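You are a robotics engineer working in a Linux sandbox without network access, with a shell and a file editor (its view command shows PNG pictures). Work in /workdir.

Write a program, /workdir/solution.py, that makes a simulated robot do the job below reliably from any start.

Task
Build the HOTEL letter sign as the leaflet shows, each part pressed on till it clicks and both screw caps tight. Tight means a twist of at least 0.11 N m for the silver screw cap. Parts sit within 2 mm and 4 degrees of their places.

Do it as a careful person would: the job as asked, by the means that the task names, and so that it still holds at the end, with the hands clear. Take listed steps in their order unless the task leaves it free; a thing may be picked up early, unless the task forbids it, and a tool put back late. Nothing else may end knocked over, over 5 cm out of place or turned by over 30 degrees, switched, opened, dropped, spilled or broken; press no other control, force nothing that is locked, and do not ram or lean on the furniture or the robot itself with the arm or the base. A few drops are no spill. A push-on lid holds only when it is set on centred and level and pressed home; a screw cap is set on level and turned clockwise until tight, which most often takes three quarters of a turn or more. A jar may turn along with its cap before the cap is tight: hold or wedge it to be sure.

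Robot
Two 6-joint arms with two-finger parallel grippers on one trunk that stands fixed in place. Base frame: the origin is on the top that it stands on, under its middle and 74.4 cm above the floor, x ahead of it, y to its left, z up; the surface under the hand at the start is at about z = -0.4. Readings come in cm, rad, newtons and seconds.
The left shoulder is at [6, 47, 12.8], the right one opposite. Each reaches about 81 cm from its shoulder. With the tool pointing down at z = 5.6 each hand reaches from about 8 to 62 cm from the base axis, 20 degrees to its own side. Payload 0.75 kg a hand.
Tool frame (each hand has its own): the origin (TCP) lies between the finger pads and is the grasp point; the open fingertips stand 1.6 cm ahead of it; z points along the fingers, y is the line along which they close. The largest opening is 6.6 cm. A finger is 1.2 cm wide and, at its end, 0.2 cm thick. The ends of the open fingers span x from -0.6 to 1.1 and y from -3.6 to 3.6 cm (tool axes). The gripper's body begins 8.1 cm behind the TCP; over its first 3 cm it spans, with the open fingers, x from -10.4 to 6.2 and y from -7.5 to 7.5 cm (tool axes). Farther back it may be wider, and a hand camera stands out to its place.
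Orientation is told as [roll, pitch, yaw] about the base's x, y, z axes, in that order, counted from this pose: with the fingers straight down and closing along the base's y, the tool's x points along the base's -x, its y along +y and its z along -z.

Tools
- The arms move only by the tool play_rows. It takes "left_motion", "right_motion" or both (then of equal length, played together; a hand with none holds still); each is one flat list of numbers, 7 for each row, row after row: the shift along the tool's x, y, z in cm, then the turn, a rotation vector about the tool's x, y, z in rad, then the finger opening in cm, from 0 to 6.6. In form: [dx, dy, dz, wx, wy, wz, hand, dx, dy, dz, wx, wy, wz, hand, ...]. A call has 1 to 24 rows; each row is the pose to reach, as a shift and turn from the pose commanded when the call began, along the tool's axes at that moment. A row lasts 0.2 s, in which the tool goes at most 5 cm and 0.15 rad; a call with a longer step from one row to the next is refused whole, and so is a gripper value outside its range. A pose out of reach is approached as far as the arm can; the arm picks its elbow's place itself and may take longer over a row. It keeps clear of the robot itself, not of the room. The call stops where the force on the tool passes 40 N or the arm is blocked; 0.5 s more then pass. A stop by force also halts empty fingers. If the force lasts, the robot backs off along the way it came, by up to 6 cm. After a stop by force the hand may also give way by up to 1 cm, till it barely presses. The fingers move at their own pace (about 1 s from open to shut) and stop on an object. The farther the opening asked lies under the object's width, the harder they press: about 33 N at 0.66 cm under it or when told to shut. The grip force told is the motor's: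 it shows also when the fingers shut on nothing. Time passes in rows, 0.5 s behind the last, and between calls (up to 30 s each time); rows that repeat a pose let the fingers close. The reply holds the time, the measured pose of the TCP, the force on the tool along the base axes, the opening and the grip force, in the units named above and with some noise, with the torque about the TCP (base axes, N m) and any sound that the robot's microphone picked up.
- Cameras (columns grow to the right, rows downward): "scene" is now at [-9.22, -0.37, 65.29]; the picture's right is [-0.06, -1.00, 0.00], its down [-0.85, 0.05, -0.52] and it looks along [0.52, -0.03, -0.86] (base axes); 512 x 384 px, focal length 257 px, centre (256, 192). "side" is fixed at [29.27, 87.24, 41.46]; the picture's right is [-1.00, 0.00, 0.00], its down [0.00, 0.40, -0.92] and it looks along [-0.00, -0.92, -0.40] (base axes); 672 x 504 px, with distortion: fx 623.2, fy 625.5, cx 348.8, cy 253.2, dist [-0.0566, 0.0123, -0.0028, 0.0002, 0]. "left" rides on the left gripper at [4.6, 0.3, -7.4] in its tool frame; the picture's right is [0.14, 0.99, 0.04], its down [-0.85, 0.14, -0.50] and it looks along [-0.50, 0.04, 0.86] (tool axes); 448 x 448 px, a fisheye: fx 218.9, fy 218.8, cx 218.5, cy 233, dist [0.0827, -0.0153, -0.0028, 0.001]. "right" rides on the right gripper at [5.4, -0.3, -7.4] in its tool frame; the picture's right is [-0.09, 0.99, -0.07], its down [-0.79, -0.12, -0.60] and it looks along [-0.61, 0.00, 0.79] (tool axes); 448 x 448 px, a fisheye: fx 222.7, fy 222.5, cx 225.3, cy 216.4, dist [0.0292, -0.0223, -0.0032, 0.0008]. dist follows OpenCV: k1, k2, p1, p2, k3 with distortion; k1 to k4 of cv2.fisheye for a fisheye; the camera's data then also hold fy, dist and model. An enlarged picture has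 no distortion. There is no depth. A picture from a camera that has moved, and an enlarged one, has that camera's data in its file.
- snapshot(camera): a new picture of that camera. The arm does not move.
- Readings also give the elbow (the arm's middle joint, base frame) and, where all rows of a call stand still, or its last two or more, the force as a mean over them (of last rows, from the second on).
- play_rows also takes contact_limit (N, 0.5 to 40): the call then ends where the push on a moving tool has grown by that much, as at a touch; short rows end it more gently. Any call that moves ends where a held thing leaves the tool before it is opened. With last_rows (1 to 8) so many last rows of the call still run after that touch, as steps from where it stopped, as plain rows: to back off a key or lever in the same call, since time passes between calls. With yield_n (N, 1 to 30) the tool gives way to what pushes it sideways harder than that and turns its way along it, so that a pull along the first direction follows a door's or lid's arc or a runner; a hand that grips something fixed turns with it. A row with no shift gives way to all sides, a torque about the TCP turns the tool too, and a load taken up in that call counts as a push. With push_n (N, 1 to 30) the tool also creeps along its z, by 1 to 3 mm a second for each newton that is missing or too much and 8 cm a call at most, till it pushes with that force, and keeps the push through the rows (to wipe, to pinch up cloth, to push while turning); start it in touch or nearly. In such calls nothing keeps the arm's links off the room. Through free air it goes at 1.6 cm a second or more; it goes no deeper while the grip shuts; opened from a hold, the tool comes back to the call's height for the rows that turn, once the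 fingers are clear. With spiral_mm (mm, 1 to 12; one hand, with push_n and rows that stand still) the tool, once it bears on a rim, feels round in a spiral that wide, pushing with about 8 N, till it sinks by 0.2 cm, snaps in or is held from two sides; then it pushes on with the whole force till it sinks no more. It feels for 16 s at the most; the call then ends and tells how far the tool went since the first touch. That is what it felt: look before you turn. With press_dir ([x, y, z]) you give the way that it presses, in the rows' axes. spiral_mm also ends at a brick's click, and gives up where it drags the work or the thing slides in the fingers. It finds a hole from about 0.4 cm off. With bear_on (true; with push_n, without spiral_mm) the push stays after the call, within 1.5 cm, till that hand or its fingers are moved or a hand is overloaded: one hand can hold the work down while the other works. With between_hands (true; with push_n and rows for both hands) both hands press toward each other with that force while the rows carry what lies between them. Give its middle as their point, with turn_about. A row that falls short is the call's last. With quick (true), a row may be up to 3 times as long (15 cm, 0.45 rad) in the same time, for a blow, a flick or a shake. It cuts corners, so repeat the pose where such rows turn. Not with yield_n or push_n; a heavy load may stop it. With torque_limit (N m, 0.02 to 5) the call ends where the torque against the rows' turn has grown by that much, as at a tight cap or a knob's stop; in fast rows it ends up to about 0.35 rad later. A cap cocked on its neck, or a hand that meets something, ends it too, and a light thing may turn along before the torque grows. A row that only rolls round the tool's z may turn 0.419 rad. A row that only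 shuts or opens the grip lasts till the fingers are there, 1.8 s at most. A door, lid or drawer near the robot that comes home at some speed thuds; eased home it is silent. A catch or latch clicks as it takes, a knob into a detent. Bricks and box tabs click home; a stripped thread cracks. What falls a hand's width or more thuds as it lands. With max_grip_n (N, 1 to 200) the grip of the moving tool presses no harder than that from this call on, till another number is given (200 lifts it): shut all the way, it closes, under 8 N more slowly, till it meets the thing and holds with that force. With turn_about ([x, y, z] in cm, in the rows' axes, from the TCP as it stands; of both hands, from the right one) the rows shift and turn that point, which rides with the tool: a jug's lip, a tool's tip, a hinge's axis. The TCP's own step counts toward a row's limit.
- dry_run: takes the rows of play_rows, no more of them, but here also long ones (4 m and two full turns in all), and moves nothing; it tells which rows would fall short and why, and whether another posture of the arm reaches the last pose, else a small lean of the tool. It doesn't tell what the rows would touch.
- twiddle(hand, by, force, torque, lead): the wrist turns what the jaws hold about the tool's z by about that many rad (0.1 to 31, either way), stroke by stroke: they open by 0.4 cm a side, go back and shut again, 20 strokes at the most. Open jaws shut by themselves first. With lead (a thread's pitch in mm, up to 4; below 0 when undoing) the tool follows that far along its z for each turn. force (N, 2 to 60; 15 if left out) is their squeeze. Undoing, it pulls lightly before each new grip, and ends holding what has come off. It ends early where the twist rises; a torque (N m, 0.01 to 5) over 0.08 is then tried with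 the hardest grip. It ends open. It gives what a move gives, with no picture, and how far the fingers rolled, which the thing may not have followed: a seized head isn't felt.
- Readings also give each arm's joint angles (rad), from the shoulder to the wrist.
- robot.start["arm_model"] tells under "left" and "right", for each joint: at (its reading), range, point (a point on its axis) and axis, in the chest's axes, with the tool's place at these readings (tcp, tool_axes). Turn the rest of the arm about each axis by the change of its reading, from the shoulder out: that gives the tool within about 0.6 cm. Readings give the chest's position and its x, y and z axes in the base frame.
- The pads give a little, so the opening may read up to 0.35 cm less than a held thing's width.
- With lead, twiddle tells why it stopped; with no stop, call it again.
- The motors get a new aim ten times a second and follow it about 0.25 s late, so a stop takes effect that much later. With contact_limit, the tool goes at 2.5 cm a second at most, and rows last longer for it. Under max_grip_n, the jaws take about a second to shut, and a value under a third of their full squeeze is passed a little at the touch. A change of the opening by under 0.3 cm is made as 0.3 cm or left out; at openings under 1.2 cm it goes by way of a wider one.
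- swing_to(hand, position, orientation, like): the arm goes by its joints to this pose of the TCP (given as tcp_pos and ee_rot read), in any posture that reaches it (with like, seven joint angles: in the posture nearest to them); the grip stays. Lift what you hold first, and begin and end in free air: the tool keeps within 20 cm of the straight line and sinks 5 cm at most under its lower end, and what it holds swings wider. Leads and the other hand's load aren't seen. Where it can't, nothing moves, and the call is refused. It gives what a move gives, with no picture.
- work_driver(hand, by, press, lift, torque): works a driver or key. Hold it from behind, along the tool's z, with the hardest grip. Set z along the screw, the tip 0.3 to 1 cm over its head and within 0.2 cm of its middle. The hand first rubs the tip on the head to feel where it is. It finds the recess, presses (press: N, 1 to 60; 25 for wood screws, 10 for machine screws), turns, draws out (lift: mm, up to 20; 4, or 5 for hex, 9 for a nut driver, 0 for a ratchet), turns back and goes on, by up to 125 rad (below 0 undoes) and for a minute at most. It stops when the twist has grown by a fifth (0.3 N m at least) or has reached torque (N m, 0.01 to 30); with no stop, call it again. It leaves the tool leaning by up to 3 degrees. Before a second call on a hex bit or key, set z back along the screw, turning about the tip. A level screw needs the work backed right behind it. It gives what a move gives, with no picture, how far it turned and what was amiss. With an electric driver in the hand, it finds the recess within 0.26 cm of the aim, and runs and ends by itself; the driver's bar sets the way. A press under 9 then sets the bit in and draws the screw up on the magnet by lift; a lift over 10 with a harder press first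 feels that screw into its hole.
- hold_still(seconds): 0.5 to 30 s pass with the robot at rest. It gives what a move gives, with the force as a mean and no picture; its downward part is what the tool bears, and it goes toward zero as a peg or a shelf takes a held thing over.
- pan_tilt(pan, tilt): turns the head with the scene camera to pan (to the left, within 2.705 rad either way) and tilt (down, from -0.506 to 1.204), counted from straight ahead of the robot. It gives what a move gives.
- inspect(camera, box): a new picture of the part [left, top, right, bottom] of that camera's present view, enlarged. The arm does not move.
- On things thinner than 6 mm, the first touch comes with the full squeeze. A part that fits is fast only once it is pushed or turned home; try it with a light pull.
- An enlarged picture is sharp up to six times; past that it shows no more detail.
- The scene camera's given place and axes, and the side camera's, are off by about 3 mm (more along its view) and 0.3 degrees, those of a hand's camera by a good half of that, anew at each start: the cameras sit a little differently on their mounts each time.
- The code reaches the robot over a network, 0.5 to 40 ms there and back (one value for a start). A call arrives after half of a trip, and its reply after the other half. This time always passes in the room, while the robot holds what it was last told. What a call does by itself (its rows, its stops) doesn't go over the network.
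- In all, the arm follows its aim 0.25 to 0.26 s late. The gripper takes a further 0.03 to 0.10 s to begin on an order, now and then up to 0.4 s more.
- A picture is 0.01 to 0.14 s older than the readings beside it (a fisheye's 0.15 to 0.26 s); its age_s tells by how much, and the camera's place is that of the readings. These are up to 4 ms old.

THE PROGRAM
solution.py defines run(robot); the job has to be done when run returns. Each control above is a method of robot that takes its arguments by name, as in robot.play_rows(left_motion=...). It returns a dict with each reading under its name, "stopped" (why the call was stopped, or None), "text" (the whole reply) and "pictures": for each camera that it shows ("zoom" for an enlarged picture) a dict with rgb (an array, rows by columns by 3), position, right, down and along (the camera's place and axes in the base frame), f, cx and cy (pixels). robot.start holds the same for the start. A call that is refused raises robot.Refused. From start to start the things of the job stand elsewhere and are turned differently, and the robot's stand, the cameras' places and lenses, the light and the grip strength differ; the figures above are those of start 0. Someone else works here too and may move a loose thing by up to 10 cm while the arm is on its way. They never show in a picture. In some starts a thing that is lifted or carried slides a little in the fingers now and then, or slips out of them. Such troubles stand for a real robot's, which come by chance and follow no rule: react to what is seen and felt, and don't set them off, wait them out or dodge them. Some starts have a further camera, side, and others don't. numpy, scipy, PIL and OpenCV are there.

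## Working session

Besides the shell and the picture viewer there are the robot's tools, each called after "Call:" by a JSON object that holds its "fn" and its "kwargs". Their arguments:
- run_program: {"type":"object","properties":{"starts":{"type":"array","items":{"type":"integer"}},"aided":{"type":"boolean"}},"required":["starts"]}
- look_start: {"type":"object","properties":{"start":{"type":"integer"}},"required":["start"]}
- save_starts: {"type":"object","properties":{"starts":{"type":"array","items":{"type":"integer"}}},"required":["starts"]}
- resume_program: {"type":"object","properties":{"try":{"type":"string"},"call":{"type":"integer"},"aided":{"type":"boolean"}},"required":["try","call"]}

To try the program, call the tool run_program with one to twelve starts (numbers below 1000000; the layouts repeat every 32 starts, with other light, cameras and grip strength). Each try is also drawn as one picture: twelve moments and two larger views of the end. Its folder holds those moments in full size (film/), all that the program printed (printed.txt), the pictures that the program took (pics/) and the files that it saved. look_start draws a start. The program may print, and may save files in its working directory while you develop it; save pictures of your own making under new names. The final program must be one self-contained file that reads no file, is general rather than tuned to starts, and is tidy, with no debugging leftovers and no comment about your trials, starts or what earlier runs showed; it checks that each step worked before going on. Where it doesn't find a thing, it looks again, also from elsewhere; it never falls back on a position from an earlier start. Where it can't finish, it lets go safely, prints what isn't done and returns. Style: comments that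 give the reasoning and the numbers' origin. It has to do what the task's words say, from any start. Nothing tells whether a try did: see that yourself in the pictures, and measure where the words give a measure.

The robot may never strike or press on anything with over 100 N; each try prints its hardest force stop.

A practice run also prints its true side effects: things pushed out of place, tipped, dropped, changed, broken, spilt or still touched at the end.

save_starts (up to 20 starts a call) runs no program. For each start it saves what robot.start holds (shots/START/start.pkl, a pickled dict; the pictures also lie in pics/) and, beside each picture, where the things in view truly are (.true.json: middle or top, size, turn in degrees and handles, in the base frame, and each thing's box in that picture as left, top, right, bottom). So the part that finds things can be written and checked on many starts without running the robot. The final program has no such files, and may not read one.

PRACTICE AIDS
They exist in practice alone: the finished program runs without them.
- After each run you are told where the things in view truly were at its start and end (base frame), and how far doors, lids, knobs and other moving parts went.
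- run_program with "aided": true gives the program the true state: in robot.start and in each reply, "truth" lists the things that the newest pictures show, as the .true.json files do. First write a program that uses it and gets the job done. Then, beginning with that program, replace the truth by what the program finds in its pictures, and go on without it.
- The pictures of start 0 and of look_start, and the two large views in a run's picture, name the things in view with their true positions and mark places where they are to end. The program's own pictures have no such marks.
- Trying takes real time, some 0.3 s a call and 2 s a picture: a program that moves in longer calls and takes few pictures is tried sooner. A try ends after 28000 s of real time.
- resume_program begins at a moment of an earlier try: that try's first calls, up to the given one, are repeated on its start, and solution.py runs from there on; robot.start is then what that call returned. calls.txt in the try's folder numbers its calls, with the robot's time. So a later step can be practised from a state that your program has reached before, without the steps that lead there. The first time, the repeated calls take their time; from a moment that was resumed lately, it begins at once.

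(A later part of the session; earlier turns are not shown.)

```bash
cd /workdir && ./ms 032 && ./lg 032_start89 | tail -150
```

```text
103: 411 a fitted part has come loo|
82: 394 l:held thing left the tool|
83: 998 l:41 N |1006 has to come out again|
84: 780 r:held thing left the tool|
86: 
88: 466 isn't where it was|1105 l:40 N |1114 has to come out again|
89: 995 l:41 N |1050 r:held thing left the too|1184 l:held thing left the too|1299 l:40 N |1307 has to come out again|1347 fingers didn't get the pa|1454 there is no way to grasp |
90: 140 fingers didn't get the par|433 isn't in its seat|448 isn't in its seat|455 has to come out again|
91: 214 has just been moved|
92: 122 isn't where it was|163 there is no way to grasp t|
93: 
94: 552 r:held thing left the tool|
 972 push 1 [-.1 -.1 -.03 .02 -.09 .02] [19.67 3.52 2.01] [7.3 -8.9 6.8]
 974 push 1 [-.1 -.1 -.07 .02 -.09 .02] [19.67 3.52 1.97] [5.7 -9 8.7]
 976 lower [-.1 -.09 -.09 .02 -.09 .02] [-.09 -.14 -.09 .02 -.09 .01] [-1.5 6.5 13.3]
 980 #111 look .96/750 [-0 .04 -.08] STANDS .95 [.01 -.04 -.09 .01 .01 0]
 989 lower [-1.3 7.2 7.8]
 991 push 18 [19.69 1.2 2.65] [2.7 .1 19.9]
 992 push 24 [19.69 1.2 2.65] [1.1 1.2 24.1]
 993 push 29 [19.69 1.2 2.65] [2.2 .3 31.9]
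 995 HEARD None stopped in row 4 (left hand): the force on the tool passed its limit at 41 N (the readings are from after the stop); the commanded pose is now the measured one [-.5 -1.6 4.3]
 995 MISHAP stopped in row 4 (left hand): the force on the tool passed its limit at 41 N (the readings are from after the stop); the commanded pose is now the measured one
1003 #112 SURVEY missing [] scale .987 [24.51 1.44 1.5]
1009 #113 look .95/790 [-.07 .03 .02] STANDS .97 [-.01 -.05 -.11 .01 0 -0]
1014 lower [-1.5 2.9 8.6]
1015 push 18 [19.81 1.31 2.68] [1.9 -1.4 20.6]
1017 push 24 [19.8 1.31 2.68] [1.3 -.1 24.3]
1018 push 29 [19.79 1.31 2.68] [2.6 0 29.9]
1019 push 33 [19.79 1.31 2.68] [1.3 2.7 31.3]
1020 push 36 [19.8 1.31 2.68] [1.7 1.1 37.4]
1022 push 0 [19.89 1.48 2.68] [-.5 2.3 -.7]
1023 MOVE bar right [19.77 1.33 1.88] -> [34 0 8.67] stage lean 10 46 w 1.18 cost 7.3 wall 1999
1034 #114 look .91/1251 [.04 -.03 -.01] part .96 [-.02 -.36 -.14 .09 0 0] 
1048 #115 look .88/806 [-.06 0 -.01] took True .93 w 1.08 miss [.08 .06 .01]
1050 HEARD None stopped in row 5 (right hand): the held thing left the tool; the commanded pose is now the measured one [-.7 -6.6 -1.6]
1050 #115 look .88/806 [-.06 0 -.01] HANDED .93 w 6.60 None
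1050 MISHAP stopped in row 5 (right hand): the held thing left the tool; the commanded pose is now the measured one
1058 #116 SURVEY missing [] scale .987 [24.48 1.44 1.51]
1058 MOVE bar right [19.51 2.58 2.35] -> [19.74 1.33 1.89] seat lean 0 0 w 1.18 cost 2.9 wall 2046
1067 #117 look .92/1174 [.06 .01 .07] part .93 [-.06 -.06 0 0 -0 0] 
1080 #118 look .88/738 [-.04 .02 -0] took True .88 w 1.08 miss [.03 .13 .03]
1082 #119 look .92/703 [-.08 -0 -.01] hold .96 [-.06 .06 .02 -.01 0 0] w 1.08
1087 #120 look .92/708 [0 -.01 -.09] hold .96 [.08 -.06 -0 -.02 -.01 0] w 1.08
1096 lower [.29 -.61 .69 -.03 -.13 -0] [.3 -.57 .43 -.02 -.13 0] [-1.3 -2.5 10.4]
1098 push 2 [-.1 -.66 .17 -.03 -.11 -.01] [19.62 3 1.95] [2.9 -1.5 10.8]
1099 push 2 [-.11 -.64 .15 -.03 -.11 -.01] [19.61 3.01 1.94] [3.4 -5 9.2]
1101 push 2 [-.1 -.19 .03 -.01 -.11 -.01] [19.6 3.47 1.86] [2.5 -1.8 8.1]
1103 push 2 [-.08 -.11 -.13 -0 -.11 -0] [19.62 3.54 1.73] [2.8 -.1 11.1]
1104 push 2 [-.08 -.11 -.13 -0 -.11 -0] [19.62 3.55 1.73] [.9 -9.5 5.8]
1107 lower [-.08 -.12 -.13 -0 -.11 -0] [-.07 -.11 -.12 -0 -.11 -0] [-2.5 -6 10.1]
1111 #121 look .87/606 [-.02 -0 .07] STANDS .98 [.01 -.01 -.02 -.01 0 -0]
1118 lower [-.3 -4.3 6.1]
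1119 push 18 [19.73 1.39 2.75] [1.6 2.4 19.1]
1120 push 24 [19.73 1.39 2.75] [1.1 2.3 26.3]
1122 push 29 [19.74 1.38 2.75] [1.6 2.4 33.5]
1123 push 0 [19.76 1.35 2.74] [1.1 3.3 -.1]
1125 #122 look .90/600 [-.01 -.06 -.03] STANDS .93 [-.06 -.03 -.28 .03 0 -.01]
1132 lower [-.8 -2.8 4.2]
1133 push 18 [19.8 1.32 2.7] [3.2 3.7 18]
1135 push 24 [19.8 1.32 2.71] [2 1.1 25.7]
1136 push 29 [19.8 1.32 2.71] [1.8 1.1 35.7]
1137 push 0 [19.8 1.32 2.7] [.1 .1 -.8]
1138 MOVE bar right [19.74 1.33 1.89] -> [34 0 8.68] stage lean 10 46 w 1.18 cost 7.3 wall 2171
1142 #123 look .94/1252 [.08 .01 .23] part .90 [-.05 -.05 -.08 .01 -.06 -.01] 
1150 #124 look .91/787 [-.09 -.05 -.14] took True .88 w 1.08 miss [-.15 -.01 -.11]
1155 #125 look .92/562 [-.06 .01 -.09] hold .98 [-.24 .01 .01 -.01 .03 -0] w 1.08
1177 #127 look .92/965 [-0 -.08 -.03] HANDED .88 w 1.59 [.06 0 -.03 0 -0 0]
1182 #128 look .97/524 [.04 .1 .01] hold .89 [-.07 .02 0 .02 .01 -.01] w 1.59
1184 HEARD None stopped in row 6 (left hand): the held thing left the tool; the commanded pose is now the measured one [-.7 .3 1.8]
1184 MISHAP stopped in row 6 (left hand): the held thing left the tool; the commanded pose is now the measured one
1192 #129 SURVEY missing [] scale .987 [24.48 1.45 1.5]
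1192 MOVE bar right [37.33 3.43 1.03] -> [42 0 7.13] stage lean 0 45 w 1.68 cost 4.2 wall 2257
1201 #130 look .91/660 [-.02 -.04 .08] part .88 [.03 -.25 -.02 0 -0 -0] 
1214 #131 look .90/382 [-.01 .04 -.15] took True .79 w 1.59 miss [.23 -.03 -.07]
1218 #132 look .91/426 [-.04 -.01 -.05] hold .69/0.68 [-.33 -.03 0 .04 -.02 0] w 1.59
1239 #134 look .88/331 [.04 -.03 -0] HANDED .88 w 1.10 [-.02 0 -.15 0 0 0]
1243 #135 look .95/640 [-.01 .07 .03] hold .95 [.13 -.03 .02 -.03 -0 -0] w 1.08
1248 #136 look .91/590 [-.02 -.03 -.1] hold .96 [-0 .03 0 .01 -0 -.01] w 1.08
1257 lower [.38 -.63 .77 -.02 -.13 .01] [.32 -.63 .29 -.02 -.13 0] [-1.1 6.4 10.4]
1259 push 2 [-.04 -.63 -.02 -.01 -.11 .01] [19.68 2.74 1.7] [5.1 .6 6]
1260 push 1 [-.1 -.49 -.04 -0 -.11 .01] [19.62 2.89 1.69] [5.3 -4.1 8.2]
1262 push 1 [-.09 -.25 -.05 .01 -.1 .01] [19.61 3.12 1.7] [5.1 -3.4 9.1]
1263 push 1 [-.05 .05 -.2 .02 -.09 .02] [19.64 3.42 1.58] [5.9 -6.8 8.5]
1265 push 1 [-.06 .07 -.2 .02 -.09 .01] [19.63 3.45 1.58] [7.5 -9.5 6.1]
1268 lower [-.06 .06 -.21 .02 -.09 .01] [-.06 .06 -.21 .03 -.09 .01] [-1.6 5.9 13]
1272 #137 look .94/772 [-.01 .07 .01] STANDS .78 [0 -.02 .01 0 .01 -0]
1281 lower [-.8 4.3 6]
1282 push 18 [19.64 1.39 2.74] [2.2 1.1 20.5]
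1283 push 24 [19.65 1.39 2.74] [2.6 .3 28.7]
1285 push 29 [19.65 1.38 2.75] [2.7 -.3 36.1]
1286 push 0 [19.76 1.52 2.74] [0 2.9 .5]
1288 #138 look .96/743 [0 .01 -.04] STANDS .93 [-.02 -.11 .26 0 -.01 -0]
1293 lower [-1 2.2 9.9]
1294 push 18 [19.87 1.35 2.67] [2.4 -.3 18.1]
1296 push 24 [19.87 1.35 2.67] [2.2 -.6 22.6]
1297 push 29 [19.88 1.35 2.67] [2.8 -.8 31]
1298 push 33 [19.88 1.35 2.67] [1.8 -1.7 31.3]
1299 HEARD None stopped in row 4 (left hand): the force on the tool passed its limit at 40 N (the readings are from after the stop); the commanded pose is now the measured one [0 -.6 4.6]
1299 MISHAP stopped in row 4 (left hand): the force on the tool passed its limit at 40 N (the readings are from after the stop); the commanded pose is now the measured one
1307 #139 SURVEY missing [] scale .987 [24.46 1.45 1.5]
1307 MISHAP the part has to come out again
1307 #140 SURVEY missing [] scale .987 [24.46 1.45 1.5]
1307 MOVE bar right [19.77 1.35 1.69] -> [19.73 1.34 1.88] seat lean 8 10 w 1.18 cost 4.7 wall 2441
1317 #141 look .93/1123 [.11 -.01 .13] part .95 [.03 -.3 .66 -.06 -.09 -.02] 
1317 #141 look .93/1123 [.11 -.01 .13] took False .90/0.75 w 6.60 miss [1.49 .99 5.45]
1317 MOVE bar right [19.8 1.05 2.35] -> [19.73 1.34 1.88] seat lean 0 0 w 1.18 cost 2.9 wall 2451
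1320 #142 look .92/1060 [.04 .05 -.05] part .89 [-.03 -.53 .14 .04 .02 -.01] 
1320 #142 look .92/1060 [.04 .05 -.05] took False .89/0.49 w 6.60 miss [1.09 .62 3.89]
1320 MOVE bar right [19.77 .52 2.49] -> [19.73 1.34 1.88] seat lean 2 0 w 1.18 cost 2.9 wall 2456
1322 #143 look .92/1083 [-.01 0 .04] part .90 [-.04 .02 .1 -.03 -.04 -0] 
1335 settle off .37
1339 settle off .49
1347 #145 look .91/856 [-.03 .08 .09] took None .92 w .00 miss [.43 -.12 .23]
1347 MISHAP the fingers didn't get the part
1355 #146 SURVEY missing [] scale .987 [24.47 1.46 1.51]
1355 MOVE bar right [19.59 1.31 2.36] -> [19.73 1.35 1.89] seat lean 0 0 w 1.18 cost 5.9 wall 2516
1363 #147 look .91/1010 [.02 -.01 .05] part .96 [.11 -.37 -.07 .01 -.02 -0] 
1373 #148 look .92/829 [-.05 -.01 -.05] took True .92 w 1.08 miss [-.03 .14 .04]
1375 #149 look .92/695 [-.03 .03 .02] hold .98 [.1 .05 .01 -0 -.03 0] w 1.08
1378 #150 look .92/669 [.03 -.04 -.09] hold .96 [.06 .01 .01 -.01 -.01 -0] w 1.08
1386 lower [.24 -.47 .96 -.01 -.13 -0] [.23 -.44 .95 -.02 -.13 -0] [-1.8 -1.2 15.6]
1388 push 2 [.09 -.4 .93 -.02 -.12 -.01] [19.86 3.43 2.7] [2.9 -1 13.5]
1390 push 2 [-.18 -.33 .68 -.02 -.11 -.01] [19.59 3.5 2.45] [2.5 -1.8 15]
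1391 push 2 [-.2 .08 .6 0 -.11 -0] [19.56 3.9 2.42] [.9 -.7 9.7]
1393 push 2 [-.19 .37 .57 .01 -.11 0] [19.54 4.19 2.42] [.1 -8 8.6]
1394 push 2 [-.19 .85 .53 .03 -.12 .01] [19.52 4.68 2.42] [2.5 -1.9 7.5]
1397 #151 look .91/682 [-.02 -.04 .01] hold .99 [-.01 .01 0 -0 -.04 .01] w 1.08
1402 lower [.31 -.59 .87 -.02 -.13 0] [.31 -.6 .87 -.02 -.13 0] [-2.3 -4.4 13.2]
1404 push 2 [.14 -.63 .85 -.03 -.12 -0] [19.92 3.18 2.48] [3.9 -2.9 15.8]
1406 push 2 [-.21 -.69 .35 -.03 -.1 -.01] [19.58 3.11 1.98] [2.3 -4.7 12.2]
1407 push 2 [-.21 -.68 .35 -.03 -.1 -.01] [19.58 3.12 1.98] [-.3 -7.9 10.3]
1409 push 2 [-.21 -.68 .35 -.03 -.1 -.01] [19.58 3.12 1.98] [0 -15.8 11.4]
1411 lower [-.22 -.68 .36 -.03 -.1 -.01] [-.22 -.68 .36 -.03 -.1 -.01] [-1 -4.9 8.3]
1416 #152 look .87/601 [-.03 -.01 .03] STANDS .97 [-.01 -.01 -.03 -.01 0 -0]
1420 lower [.4 -1.7 5.5]
1422 push 18 [19.53 1.37 2.73] [1.9 2.4 19.9]
1423 push 24 [19.52 1.37 2.73] [1.6 2.7 24.5]
1424 push 29 [19.53 1.37 2.73] [2.4 3.3 30.6]
1426 push 33 [19.53 1.37 2.72] [.9 1.8 36.2]
1427 push 0 [19.51 1.23 2.74] [-1.2 -.4 -.2]
1429 #153 look .87/595 [.03 .02 -.04] STANDS .97 [-.04 -.03 .13 -.03 -0 -0]
1434 lower [-.9 -2.5 6.2]
1436 push 18 [19.54 1.25 2.68] [.9 1.7 17]
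1437 push 24 [19.55 1.26 2.68] [2.2 2.2 28.3]
1438 push 29 [19.56 1.26 2.68] [1.6 .9 31.5]
1439 push 33 [19.55 1.26 2.69] [2.4 2.7 38.4]
1441 push 0 [19.62 1.22 2.73] [-.7 -1.1 .2]
1442 MOVE bar left [19.73 1.35 1.89] -> [34 0 8.68] stage lean 20 48 w 1.18 cost 8.5 wall 2658
1454 #154 look .94/1217 [.06 -.06 .04] part .96 [.03 .15 -.83 .06 -.32 -.01] 
1454 #154 look .94/1217 [.06 -.06 .04] took False .96/0.87 w 6.53 miss [.5 1.2 5.9]
1454 MISHAP there is no way to grasp the bar
1463 #155 SURVEY missing [] scale .987 [24.46 1.47 1.5]
1463 MOVE bar right [19.18 1.4 2.87] -> [19.72 1.36 1.89] seat lean 29 0 w 1.18 cost 5.9 wall 2687
1472 #156 look .96/1092 [.01 -.03 -0] part .74 [.27 -.16 -.76 .07 2.06 -.08] 
1472 #156 look .96/1092 [.01 -.03 -0] took False .45/0.68 w 6.60 miss [-3.66 .74 7.11]
1472 MOVE bar left [19.45 1.24 2.11] -> [42 0 7.15] stage lean 20 48 w 1.68 cost 6.1 wall 2697
1483 #157 look .96/1586 [-.01 .1 .11] part .93 [.46 .05 .04 0 .98 .02] 
1483 #157 look .96/1586 [-.01 .1 .11] took False .93/0.93 w 6.53 miss [-1.42 -1.78 5.39]
1483 MOVE bar right [19.91 1.28 2.15] -> [19.72 1.36 1.89] seat lean 34 0 w 1.18 cost 6.7 wall 2709
1495 #158 look .94/1161 [.04 -.01 -.06] part .75 [-.45 -.09 -.05 -.07 2.16 .03] 
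1495 #158 look .94/1161 [.04 -.01 -.06] took False .64/0.95 w 6.60 miss [-3.45 .01 6.56]
1501 END Not done: bar 1 cap 1 cap 2
```

```bash
cd /workdir && cat src/j_run.py
```

```text
# --------------------------------------------------------------------------
# The job
# --------------------------------------------------------------------------

# The leaflet's steps after the first (the plate lies in its stops): which parts, and how many.
STEPS = dict(module=5, block=5, face=5, bar=1, cap=2)


class Job:
    """Decides what to do next from what is known, so it can go on after any mishap."""

    def __init__(self, robot):
        self.robot = Listener(robot)
        self.arms = [Arm(self.robot, "left"), Arm(self.robot, "right")]
        self.bench = self.camera = self.fitter = None
        # In turn, so that a false find (a lamp mirrored in the plate) doesn't keep it from the others.
        self.lookouts = itertools.cycle(itertools.product(self.arms, ((42, 32), (24, 40), (38, 10), (15, 12))))

    def open_seats(self):
        done = [(part.kind, part.seat) for part in self.bench.seated if part.fast] if self.bench else []
        return [(kind, i) for kind in STEPS for i in range(STEPS[kind]) if (kind, i) not in done]

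    def begin(self):
        """Clears the view, and finds the plate and the parts."""
        for arm in self.arms:
            arm.swing(arm.chain.angles(arm.rest))
        for pan, tilt in ((0, 1.0), (0.2, 0.9), (-0.2, 1.1)):
            self.robot.pan_tilt(pan=pan, tilt=tilt)
            view = panorama(self.robot)
            plate = find_plate(view)
            if plate:
                self.bench, self.camera = Bench(view, *plate), view.T
                self.bench.search(view)
                self.fitter = Fitter(self.robot, self.arms, self.bench)
                return
        raise Mishap("the plate is nowhere to be seen")

    def survey(self):
        self.fitter.use(None)
        view = panorama(self.robot)
        view.T = self.camera
        self.bench.review(view)
        self.bench.search(view)

    def look_around(self):
        """Looks for missing parts again, and then with the hand cameras from all over the bench."""
        bench = self.bench
        self.survey()
        for _ in range(8):
            if bench.missing():
                arm, (x, y) = next(self.lookouts)
                self.fitter.use(arm)
                spot = (x, y * np.sign(arm.chain.shoulder[1]), bench.level + 14)
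                arm.travel(pose(spot, DOWN), bench.relief(), WIDEST)
                bench.search(arm.look(bench.things() + [bench.mat]))
        if bench.missing():
            bench.refuted.clear()
            raise Mishap("a part is nowhere to be seen")

    def recover(self):
        """Sets down what is held, draws the arms in and looks over the bench anew."""
        fitter = self.fitter
        if not fitter:
            return
        if fitter.arm:
            fitter.arm.shunned.append(fitter.arm.T)
        # Unless seen to be gone, what has come loose is under the uppermost part next to the hand.
        uppermost = {(part.kind == "bar", part.seat): part for part in self.bench.seated
                     if part.fast and part.kind != "cap"}
        tips = np.array([apply(arm.T, TIP) for arm in self.arms])
        for part in sorted(uppermost.values(), key=lambda part: part.distance(tips).min())[:self.robot.pops]:
            part.fast, part.was_fast, part.doubts = False, True, 0
        self.robot.pops = 0
        for arm in sorted(self.arms, key=lambda arm: arm.held is not None):
            if arm.held or norm((arm.T - arm.rest)[:3, 3]) > 5:
                fitter.arm = arm
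                if arm.stops > 2:
                    # Its own way out is barred again and again, so the robot is to find one.
                    arm.stops = 0
                    arm.swing(arm.chain.angles(arm.rest))
                if arm.held in self.bench.loose and arm.width > 0.5:
                    arm.go([raised(arm.T, 2)])
                    arm.swing(arm.q)
                    fitter.put_away()
                else:
                    arm.release()
                    arm.swing(arm.q)
                fitter.use(None)
        self.survey()

    def choose(self):
        """The next part and its seat, from the pairing that needs the fewest regrasps."""
        bench, kind = self.bench, self.open_seats()[0][0]
        numbers = [i for other, i in self.open_seats() if other == kind]
        parts = [part for part in bench.loose if part.kind == kind]
        costs = np.full((len(parts), len(numbers)), 100.0)
        for (j, part), (k, i) in itertools.product(enumerate(parts), enumerate(numbers)):
            if part.letter in ("", LETTERS[i]):
                costs[j, k] = min(4, direct_cost(bench, self.arms, part, seats_of(bench, kind, i)))
        j, k = min(zip(*linear_sum_assignment(costs)), key=lambda pair: costs[pair])
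        return parts[j], numbers[k]

    def move(self, part, number=None):
        """Brings a part one move nearer to the seat with that number or, with none, out of the way."""
        bench, fitter = self.bench, self.fitter
        moves = next_moves(bench, self.arms, part, [] if number is None else seats_of(bench, part.kind, number))
        if not moves:
            bench.refute(part)
            raise Mishap("there is no way to grasp the " + part.kind)
        if not fitter.take(moves[0]):
            return
        move = moves[-1]
        if len(moves) > 1:
            fitter.hand_over(moves[0].target, move)
        if move.last:
            self.robot.clicks = 0
            fitter.insert(move.target)
            part.T, part.seat, part.was_fast, part.doubts = move.target, number, False, 0
            bench.loose.remove(part)
            bench.seated.append(part)
            if part.kind != "cap":
                move.arm.release()
        else:
            fitter.carry(raised(move.target, 2))
            fitter.check_hold()
            fitter.set_down(move.target)

    def fasten(self, parts):
        """Makes the last of these seated parts fast; any others lie under it."""
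        robot, fitter, part = self.robot, self.fitter, parts[-1]
        home = robot.clicks >= len(parts) and part.kind != "cap"
        if not home and (part.doubts >= 2 or robot.clicks < len(parts) - 1):
            self.bench.unseat(part)
            raise Mishap("the part has to come out again")
        if part.kind == "cap":
            home = fitter.screw_on(part)
        elif not home:
            height = fitter.press_home(part, len(parts))
            home = robot.clicks >= len(parts)
            if not home and part.doubts >= 2 and abs(height) < 0.15:
                if part.kind == "bar":
                    # Twice down to the groove's floor with no click: it is upside down.
                    part.T, part.tops = rolled(part.T, 2), np.array([1, -1, -1, -1])
                    return self.bench.unseat(part)
                home = part.was_fast and fitter.stands_out(part) < 0.07
            seen = fitter.seen_in_seat(part) if home and part.kind == "block" else None
            if seen is not None:
                # A block may sit a degree askew, which is more than its face's play.
                part.T = moved(part.T, gap(part.T, seen) * [1, 1, 0, 0, 0, 1])
        if home:
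            robot.clicks = 0
            for part in parts:
                part.fast = True
            for arm in self.arms:
                arm.shunned.clear()
            if not self.open_seats():
                self.survey()

    def advance(self):
        """Does the next thing that the first open step needs."""
        bench = self.bench
        if not bench:
            return self.begin()
        for arm in self.arms:
            if not arm.calibrated:
                self.fitter.calibrate(arm)
        unfastened = [part for part in bench.seated if not part.fast]
        unfastened = [part for part in unfastened if part.kind != "cap"] or unfastened
        if unfastened:
            part, number = unfastened[-1], unfastened[-1].seat
        elif any(part.kind == self.open_seats()[0][0] for part in bench.loose):
            part, number = self.choose()
        else:
            return self.look_around()
        in_place = part.at(seats_of(bench, part.kind, number)[0])
        for other in bench.loose:
            if other is not part and in_place.distance(other.points()).min() < (0.5 if unfastened else 1):
                return self.move(other)
        return self.fasten(unfastened) if unfastened else self.move(part, number)


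def run(robot):
    job, trouble = Job(robot), False
    # A part takes two to five actions; after 25 with no part gained, the job is given up.
    actions = collections.Counter()
    while max(actions.values(), default=0) < 30:
        still_open = len(job.open_seats())
        actions[still_open] += 1
        try:
            if trouble:
                job.recover()
                trouble = False
            if still_open and actions[still_open] <= 25:
                job.advance()
            else:
                if job.fitter:
                    job.fitter.use(None)
                break
        except Mishap as mishap:
            print("Trying anew:", mishap)
            trouble = True
    todo = [f"{kind} {i + 1}" for kind, i in job.open_seats()]
    print("Not done: " + ", ".join(todo) if todo else "The sign is built.")
```

```bash
cd /workdir && cat src/i_job.py
```

```text
# --------------------------------------------------------------------------
# Handling the parts
# --------------------------------------------------------------------------

# How far above its seat a part first touches: the depth of the slot or the
# groove, the height of the module, the pegs or the stud.
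ENTRY = dict(module=SIZE["slot_z"], block=SIZE["module_z"] - SIZE["slot_z"], face=SIZE["peg_z"],
             bar=SIZE["groove_z"], cap=SIZE["stud_z"])
TIGHT = 0.11                                       # N m, as the task gives it


class Fitter:
    """Takes, carries, inserts and fastens parts. One arm works while the other rests."""

    def __init__(self, robot, arms, bench):
        self.robot, self.arms, self.bench, self.arm = robot, arms, bench, None

    def use(self, arm):
        """Puts the working arm to rest and takes another, or none."""
        if self.arm and self.arm is not arm:
            self.arm.travel(self.arm.rest, self.bench.relief(), WIDEST)
            self.arm.stops = 0
        self.arm = arm

    def calibrate(self, arm):
        """Looks at the sign from several poses, first from a height that no error can bridge."""
        self.use(arm)
        bench, shoulder, mounted = self.bench, arm.chain.shoulder, False
        side = np.sign(shoulder[1])
        way = (bench.plate.T[:3, 3] + (0, 15 * side, 0) - shoulder) * [1, 1, 0]
        x, y, _ = shoulder + unit(way) * np.clip(norm(way), 32, 48)
        for dx, height, yaw, lean in ((0, 20, 0, 0), (4, 15, -0.9, 0.1), (9, 11, 0.7, -0.2)):
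            turn = spun("y", lean) @ spun("z", yaw * side) @ DOWN
            arm.go([pose((x + dx, y, bench.level + height), turn)], WIDEST, 4.0)
            mounted = mounted or arm.find_mount()
            arm.look(bench.things())
        arm.calibrated = True

    def look_at(self, part):
        return self.arm.look(self.bench.things(part) + [self.bench.mat], [part])

    def take(self, move):
        """Picks a part up, unless a closer look calls for another plan."""
        self.use(move.arm)
        arm, bench, part = move.arm, self.bench, move.part
        # The first look is from above, whatever the grasp: a grazing view misjudges distance.
        axis = np.cross((part.T @ move.grasp)[:3, 2], -UP)
        upright = np.r_[0, 0, 0, unit(axis) * max(0, np.arcsin(norm(axis)) - 0.35)]
        arm.travel(backed(moved(part.T, upright) @ move.grasp, 4.5), bench.relief(), WIDEST)
        found, score = bench.find_again(self.look_at(part), part)
        if score < least_score(part.kind) - 0.05:
            bench.refute(part)
            raise Mishap("the part isn't where it was")
        change = gap(part.T, found.T)
        part.T, part.tops = found.T, found.tops
        if norm(change[:3]) > 0.5 or norm(change[3:]) > 0.2:
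            return False
        if upright.any():
            arm.go([backed(part.T @ move.grasp, 4.5)])
        self.close_on(move, spread((0.12, 0.12, 0.03), (0.005, 0.005, 0.03)))
        return True

    def close_on(self, move, covariance):
        """Takes a last look from 2 cm, goes down and shuts the fingers."""
        arm, part = move.arm, move.part
        opening = opening_for(move, self.bench.relief(part))
        for _ in range(3):
            arm.settle(backed(part.T @ move.grasp, 2), 0.25, 2, opening)
            fit = fit_body(self.look_at(part), part, self.bench.things(part), covariance)
            if fit.score < least_score(part.kind) - 0.2:
                raise Mishap("the part has just been moved")
            part.T = fit.T
            if arm.settle(part.T @ move.grasp, 0.13, 3, give_up=0.6) < 0.35:
                break
        else:
            raise Mishap("the fingers don't get round the part")
        arm.play([arm.aim], 0)
        # The pads give by about 1 mm.
        if abs(arm.width + 0.1 - move.width) > 0.25:
            raise Mishap("the fingers didn't get the part")
        # Closing has centred and aligned it.
        slide = gap(inv(move.grasp), inv(arm.T) @ part.T) * [1, 0, 1, 0, 1, 0]
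        arm.held, arm.hold, arm.grip = part, moved(inv(move.grasp), slide), arm.width
        part.seat = None

    def hand_over(self, place, move):
        """Holds the part out, for the other hand to take."""
        giver, bench = self.arm, self.bench
        self.carry(place)
        self.check_hold()
        self.arm = move.arm
        self.arm.travel(backed(move.part.T @ move.grasp, 6), bench.relief(), move.width + SLACK)
        self.look_at(move.part)
        self.close_on(move, spread((0.2, 0.2, 0.03), 0.02, self.arm.T))
        giver.release(6)
        giver.travel(giver.rest, bench.relief(), WIDEST)

    def carry(self, T):
        """Brings the held part to a pose."""
        self.arm.travel(T @ inv(self.arm.hold), self.bench.relief(self.arm.held))

    def check_hold(self):
        """Looks where the hand is, and how the part sits in it."""
        arm, bench, part = self.arm, self.bench, self.arm.held
        if arm.width < arm.grip - 0.5:
            raise Mishap("the part has slipped out")
        part.T = arm.T @ arm.hold
        near_sign = bench.plate.distance(part.T[:3, 3]) < 7
        view = arm.look(bench.sign() if near_sign else bench.things(part) + [bench.mat], bench.loose)
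        view.T = inv(arm.T) @ arm.calibration.poses(arm.q)[1]
        # Between the fingers it can slide along the tool's x and z, and turn about y. The
        # depth of the narrow bar and caps shows only to 3 mm, worse than the grasp gave it.
        depth = 0.02 if part.kind in ("bar", "cap") else 0.15
        fit = fit_body(view, part.at(arm.hold), [], spread((0.15, 0.05, depth), (0.03, 0.05, 0.02)))
        if fit.score < 0.85:
            depth = depth if part.kind == "bar" else 0.45
            slid = fit_body(view, part.at(arm.hold), [], spread((0.45, 0.05, depth), (0.03, 0.15, 0.02)))
            fit = slid if slid.score > fit.score + 0.1 else fit
        if fit.score < 0.4:
            raise Mishap("the part doesn't sit in the fingers as it should")
        arm.hold, part.T = fit.T, arm.T @ fit.T

    def set_down(self, T):
        """Lets the held part go at a pose just below it."""
        arm, part = self.arm, self.arm.held
        if norm(gap(T, levelled(T))) > 0.1:
            # It is to tip upright by itself; the next look tells whether it has.
            arm.settle(T @ inv(arm.hold), 0.12, 3)
            part.tops = np.array([0.2, 0, 0, 0])
        else:
            arm.settle(raised(T, 0.3) @ inv(arm.hold), 0.3, 1)
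            arm.lower(0.3, 0)
        part.T = levelled(arm.T @ arm.hold)
        part.T = raised(part.T, -self.bench.relief(part).headroom(part.points()))
        arm.release()

    def put_away(self):
        """Sets the held part down on one of the nearest free places that the hand can get to."""
        arm, part = self.arm, self.arm.held
        part.T, relief = arm.T @ arm.hold, self.bench.relief(part)
        places = np.array([T for T, _ in free_places(part, relief, self.bench.level)])
        tools = places @ inv(arm.hold)
        room = relief.headroom(apply(tools, np.vstack(hand_points(arm.grip + SLACK))), 1.25)
        cost = (arm.chain.strain(tools) + 100 * ramp(room, 0.1, -0.1) + 5 * tools[:, 2, 2]
                + 0.05 * norm(places[:, :3, 3] - part.T[:3, 3]) + np.random.rand(len(places)))
        self.carry(raised(places[cost.argmin()], 2))
        self.set_down(places[cost.argmin()])

    def insert(self, seat):
        """Sets the held part on its seat so that it sinks in. The play is only 0.3 mm."""
        arm, part = self.arm, self.arm.held
        entry = ENTRY[part.kind] * self.bench.scale
        rim = raised(seat, entry)
        if part.kind == "bar":
            # Too long to drop in all at once, it is tilted to dip in with one corner.
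            along, front = seat[:3, 1] * np.sign(apply(inv(arm.hold), TIP)[1]), -self.bench.plate.T[:3, 1]
            rim = moved(rim, np.r_[0.2 * UP - 0.6 * along - 0.3 * front,
                                   np.cross(UP, 0.02 * along + 0.13 * front)])
        self.carry(raised(rim, 2))
        self.check_hold()
        # Each try pushes the part a little up between the fingers, so it seems to sink less.
        # A cap has to sink further, or it would tip off the stud.
        for sunk in (0.3,) * 3 if part.kind == "cap" else (0.2, 0.15, 0.1, 0.05):
            arm.settle(raised(rim, 0.45) @ inv(arm.hold), 0.2, 2)
            self.check_hold()
            arm.settle(arm.above(rim @ inv(arm.hold), 0.15), 0.1, 3)
            arm.lower(arm.offset_from(seat)[2] - entry + 0.3, 2)
            if part.kind == "bar":
                inside = self.slide_into_corner(seat, front, along)
            else:
                # On the rim, it is stirred until it drops in. Not so a block:
                # 3 N sideways lever the module under it out of its slot.
                if part.kind == "cap" or arm.offset_from(seat)[2] > entry - 0.22 and part.kind != "block":
                    arm.stir()
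                inside = arm.offset_from(seat)[2] < entry - sunk and norm(arm.offset_from(seat)[:2]) < 0.3
            if inside or self.robot.clicks:
                return
        raise Mishap("the part doesn't go in")

    def slide_into_corner(self, seat, front, along):
        """Slides the bar's low corner to the groove's front wall and along it to the end,
        where the rest can drop in. Tells whether both walls have stopped it."""
        arm = self.arm
        arm.slide(np.linspace(0.2 * front, 1.6 * front, 8) + 0.2 * ROUND[:8])
        for _ in range(10):
            before = arm.offset_from(seat)
            if abs(before @ front) > 0.4 or before @ along > 0.8:
                break
            arm.slide(np.linspace(0.1 * along, 0.4 * along, 5) + 0.25 * (ROUND[1:6] - ROUND[0]))
            # Friction alone reads up to 6 N; 12 N would shift the mat.
            if -arm.force @ along > 8 and (arm.offset_from(seat) - before) @ along < 0.12:
                arm.play([arm.aim_for(arm.q)])
                arm.lower(0.3, 2)
                return True
        return False

    def seen_in_seat(self, part):
        """The pose in which the hand camera sees an inserted part; None if it isn't in its seat."""
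        view = self.arm.look(self.bench.sign(part), self.bench.loose + [part])
        fit = fit_body(view, part, self.bench.sign(part), spread((0.1, 0.1, 0.2), 0.03))
        off = part.at(fit.T).points() - part.points()
        if fit.score > 0.68 and norm(off[:, :2]).max() < 0.35 and abs(off[:, 2].mean()) < ENTRY[part.kind] - 0.1:
            return fit.T
        return None

    def stands_out(self, part):
        """How far an inserted part is above its seat."""
        T = self.seen_in_seat(part)
        if T is None:
            part.doubts += 1
            raise Mishap("the part isn't in its seat")
        return (T - part.T)[2, 3]

    def go_above(self, part):
        """Brings the fingertips of the hand that is better placed over a seated part."""
        scale = self.bench.scale
        self.use(min(self.arms, key=lambda arm: pressing_pose(arm, part, part.T, scale)[0]
                     + (arm is not self.arm)))
        _, tool, opening = pressing_pose(self.arm, part, part.T, scale)
        self.arm.travel(raised(tool, 2.6), self.bench.relief(), opening)
        return tool

    def press_home(self, part, clicks):
        """Presses on an inserted part with the fingertips, harder and harder until it clicks.
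        Tells how far above its seat the fingertips found it in the end.

        Pressing from the grip would do worse: the fingers slide from about 22 N
        on, and they twist the part, which levers out the one beneath.
        """
        tool = self.go_above(part)
        arm, high = self.arm, max(self.stands_out(part), 0.15)  # the catch bears 1.5 mm before home
        arm.settle(arm.above(raised(tool, high), 0.35), 0.2, 3)
        arm.lower(high + 0.2, 3)
        aim, force = arm.aim_for(arm.q), 3
        part.doubts += 1
        # Catches take up to 25 N, friction in the joints some more; at 40 N the robot stops.
        for goal in (18, 24, 29, 33, 36, 39, 42):
            if self.robot.clicks < clicks and norm(arm.force) < 33 and high > -0.5:
                arm.push(-np.outer(np.r_[np.linspace(force, goal, 4)[1:], goal], UP), aim)
                force, high = goal, (arm.T - tool)[2, 3]
        arm.push(-np.outer(np.linspace(force, 0, 4)[1:], UP), aim)
        arm.go([raised(tool, 2.6)])
        return high

    def screw_on(self, cap):
        """Turns a cap clockwise, stroke by stroke, until it is tight. The stops hold the plate."""
        if not (self.arm and self.arm.held):
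            self.go_above(cap)
        arm, twists = self.arm, []

        def hand(roll, tool=cap.T @ pose(turn=DOWN) @ pose((0.1, 0, 0) - TIP)):
            """That pose of the tool, turned about the stud until the wrist has this roll."""
            return cap.T @ flat(0, 0, 0, arm.calibration.angles(tool)[5] - roll) @ inv(cap.T) @ tool

        def tight():
            # While the cap runs free, the reading is the wrist's own friction, 0.1 N m at
            # most, with a noise of 0.03. A weak grip slips on the cap at little over TIGHT.
            net = np.array(twists) - min(0.1, np.median(twists or 0))
            return net[-2:].sum() / 2 > TIGHT + 0.07 or net[-8:].sum() / 8 > TIGHT

        # The thread has nearly four turns, a stroke 0.8 of one.
        for _ in range(8):
            if not arm.held:
                arm.go([raised(hand(roll), 1.5) for roll in (arm.q[5], 0, -2.6)], 2 * cap.shape.half[0] + SLACK)
                self.stands_out(cap)
                cap.doubts = 0
                arm.settle(hand(-2.6), 0.1, 3)
                arm.play([arm.aim], 0)
            roll, tool = arm.q[5], raised(arm.T, -0.1)
            while roll < 2.4 and not tight():
                roll += 0.42
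                arm.go([hand(roll, tool)])
                twists.append(arm.torque[2])
            arm.release(1.5)
            if tight():
                break
        return tight() and self.stands_out(cap) < 0.35
```

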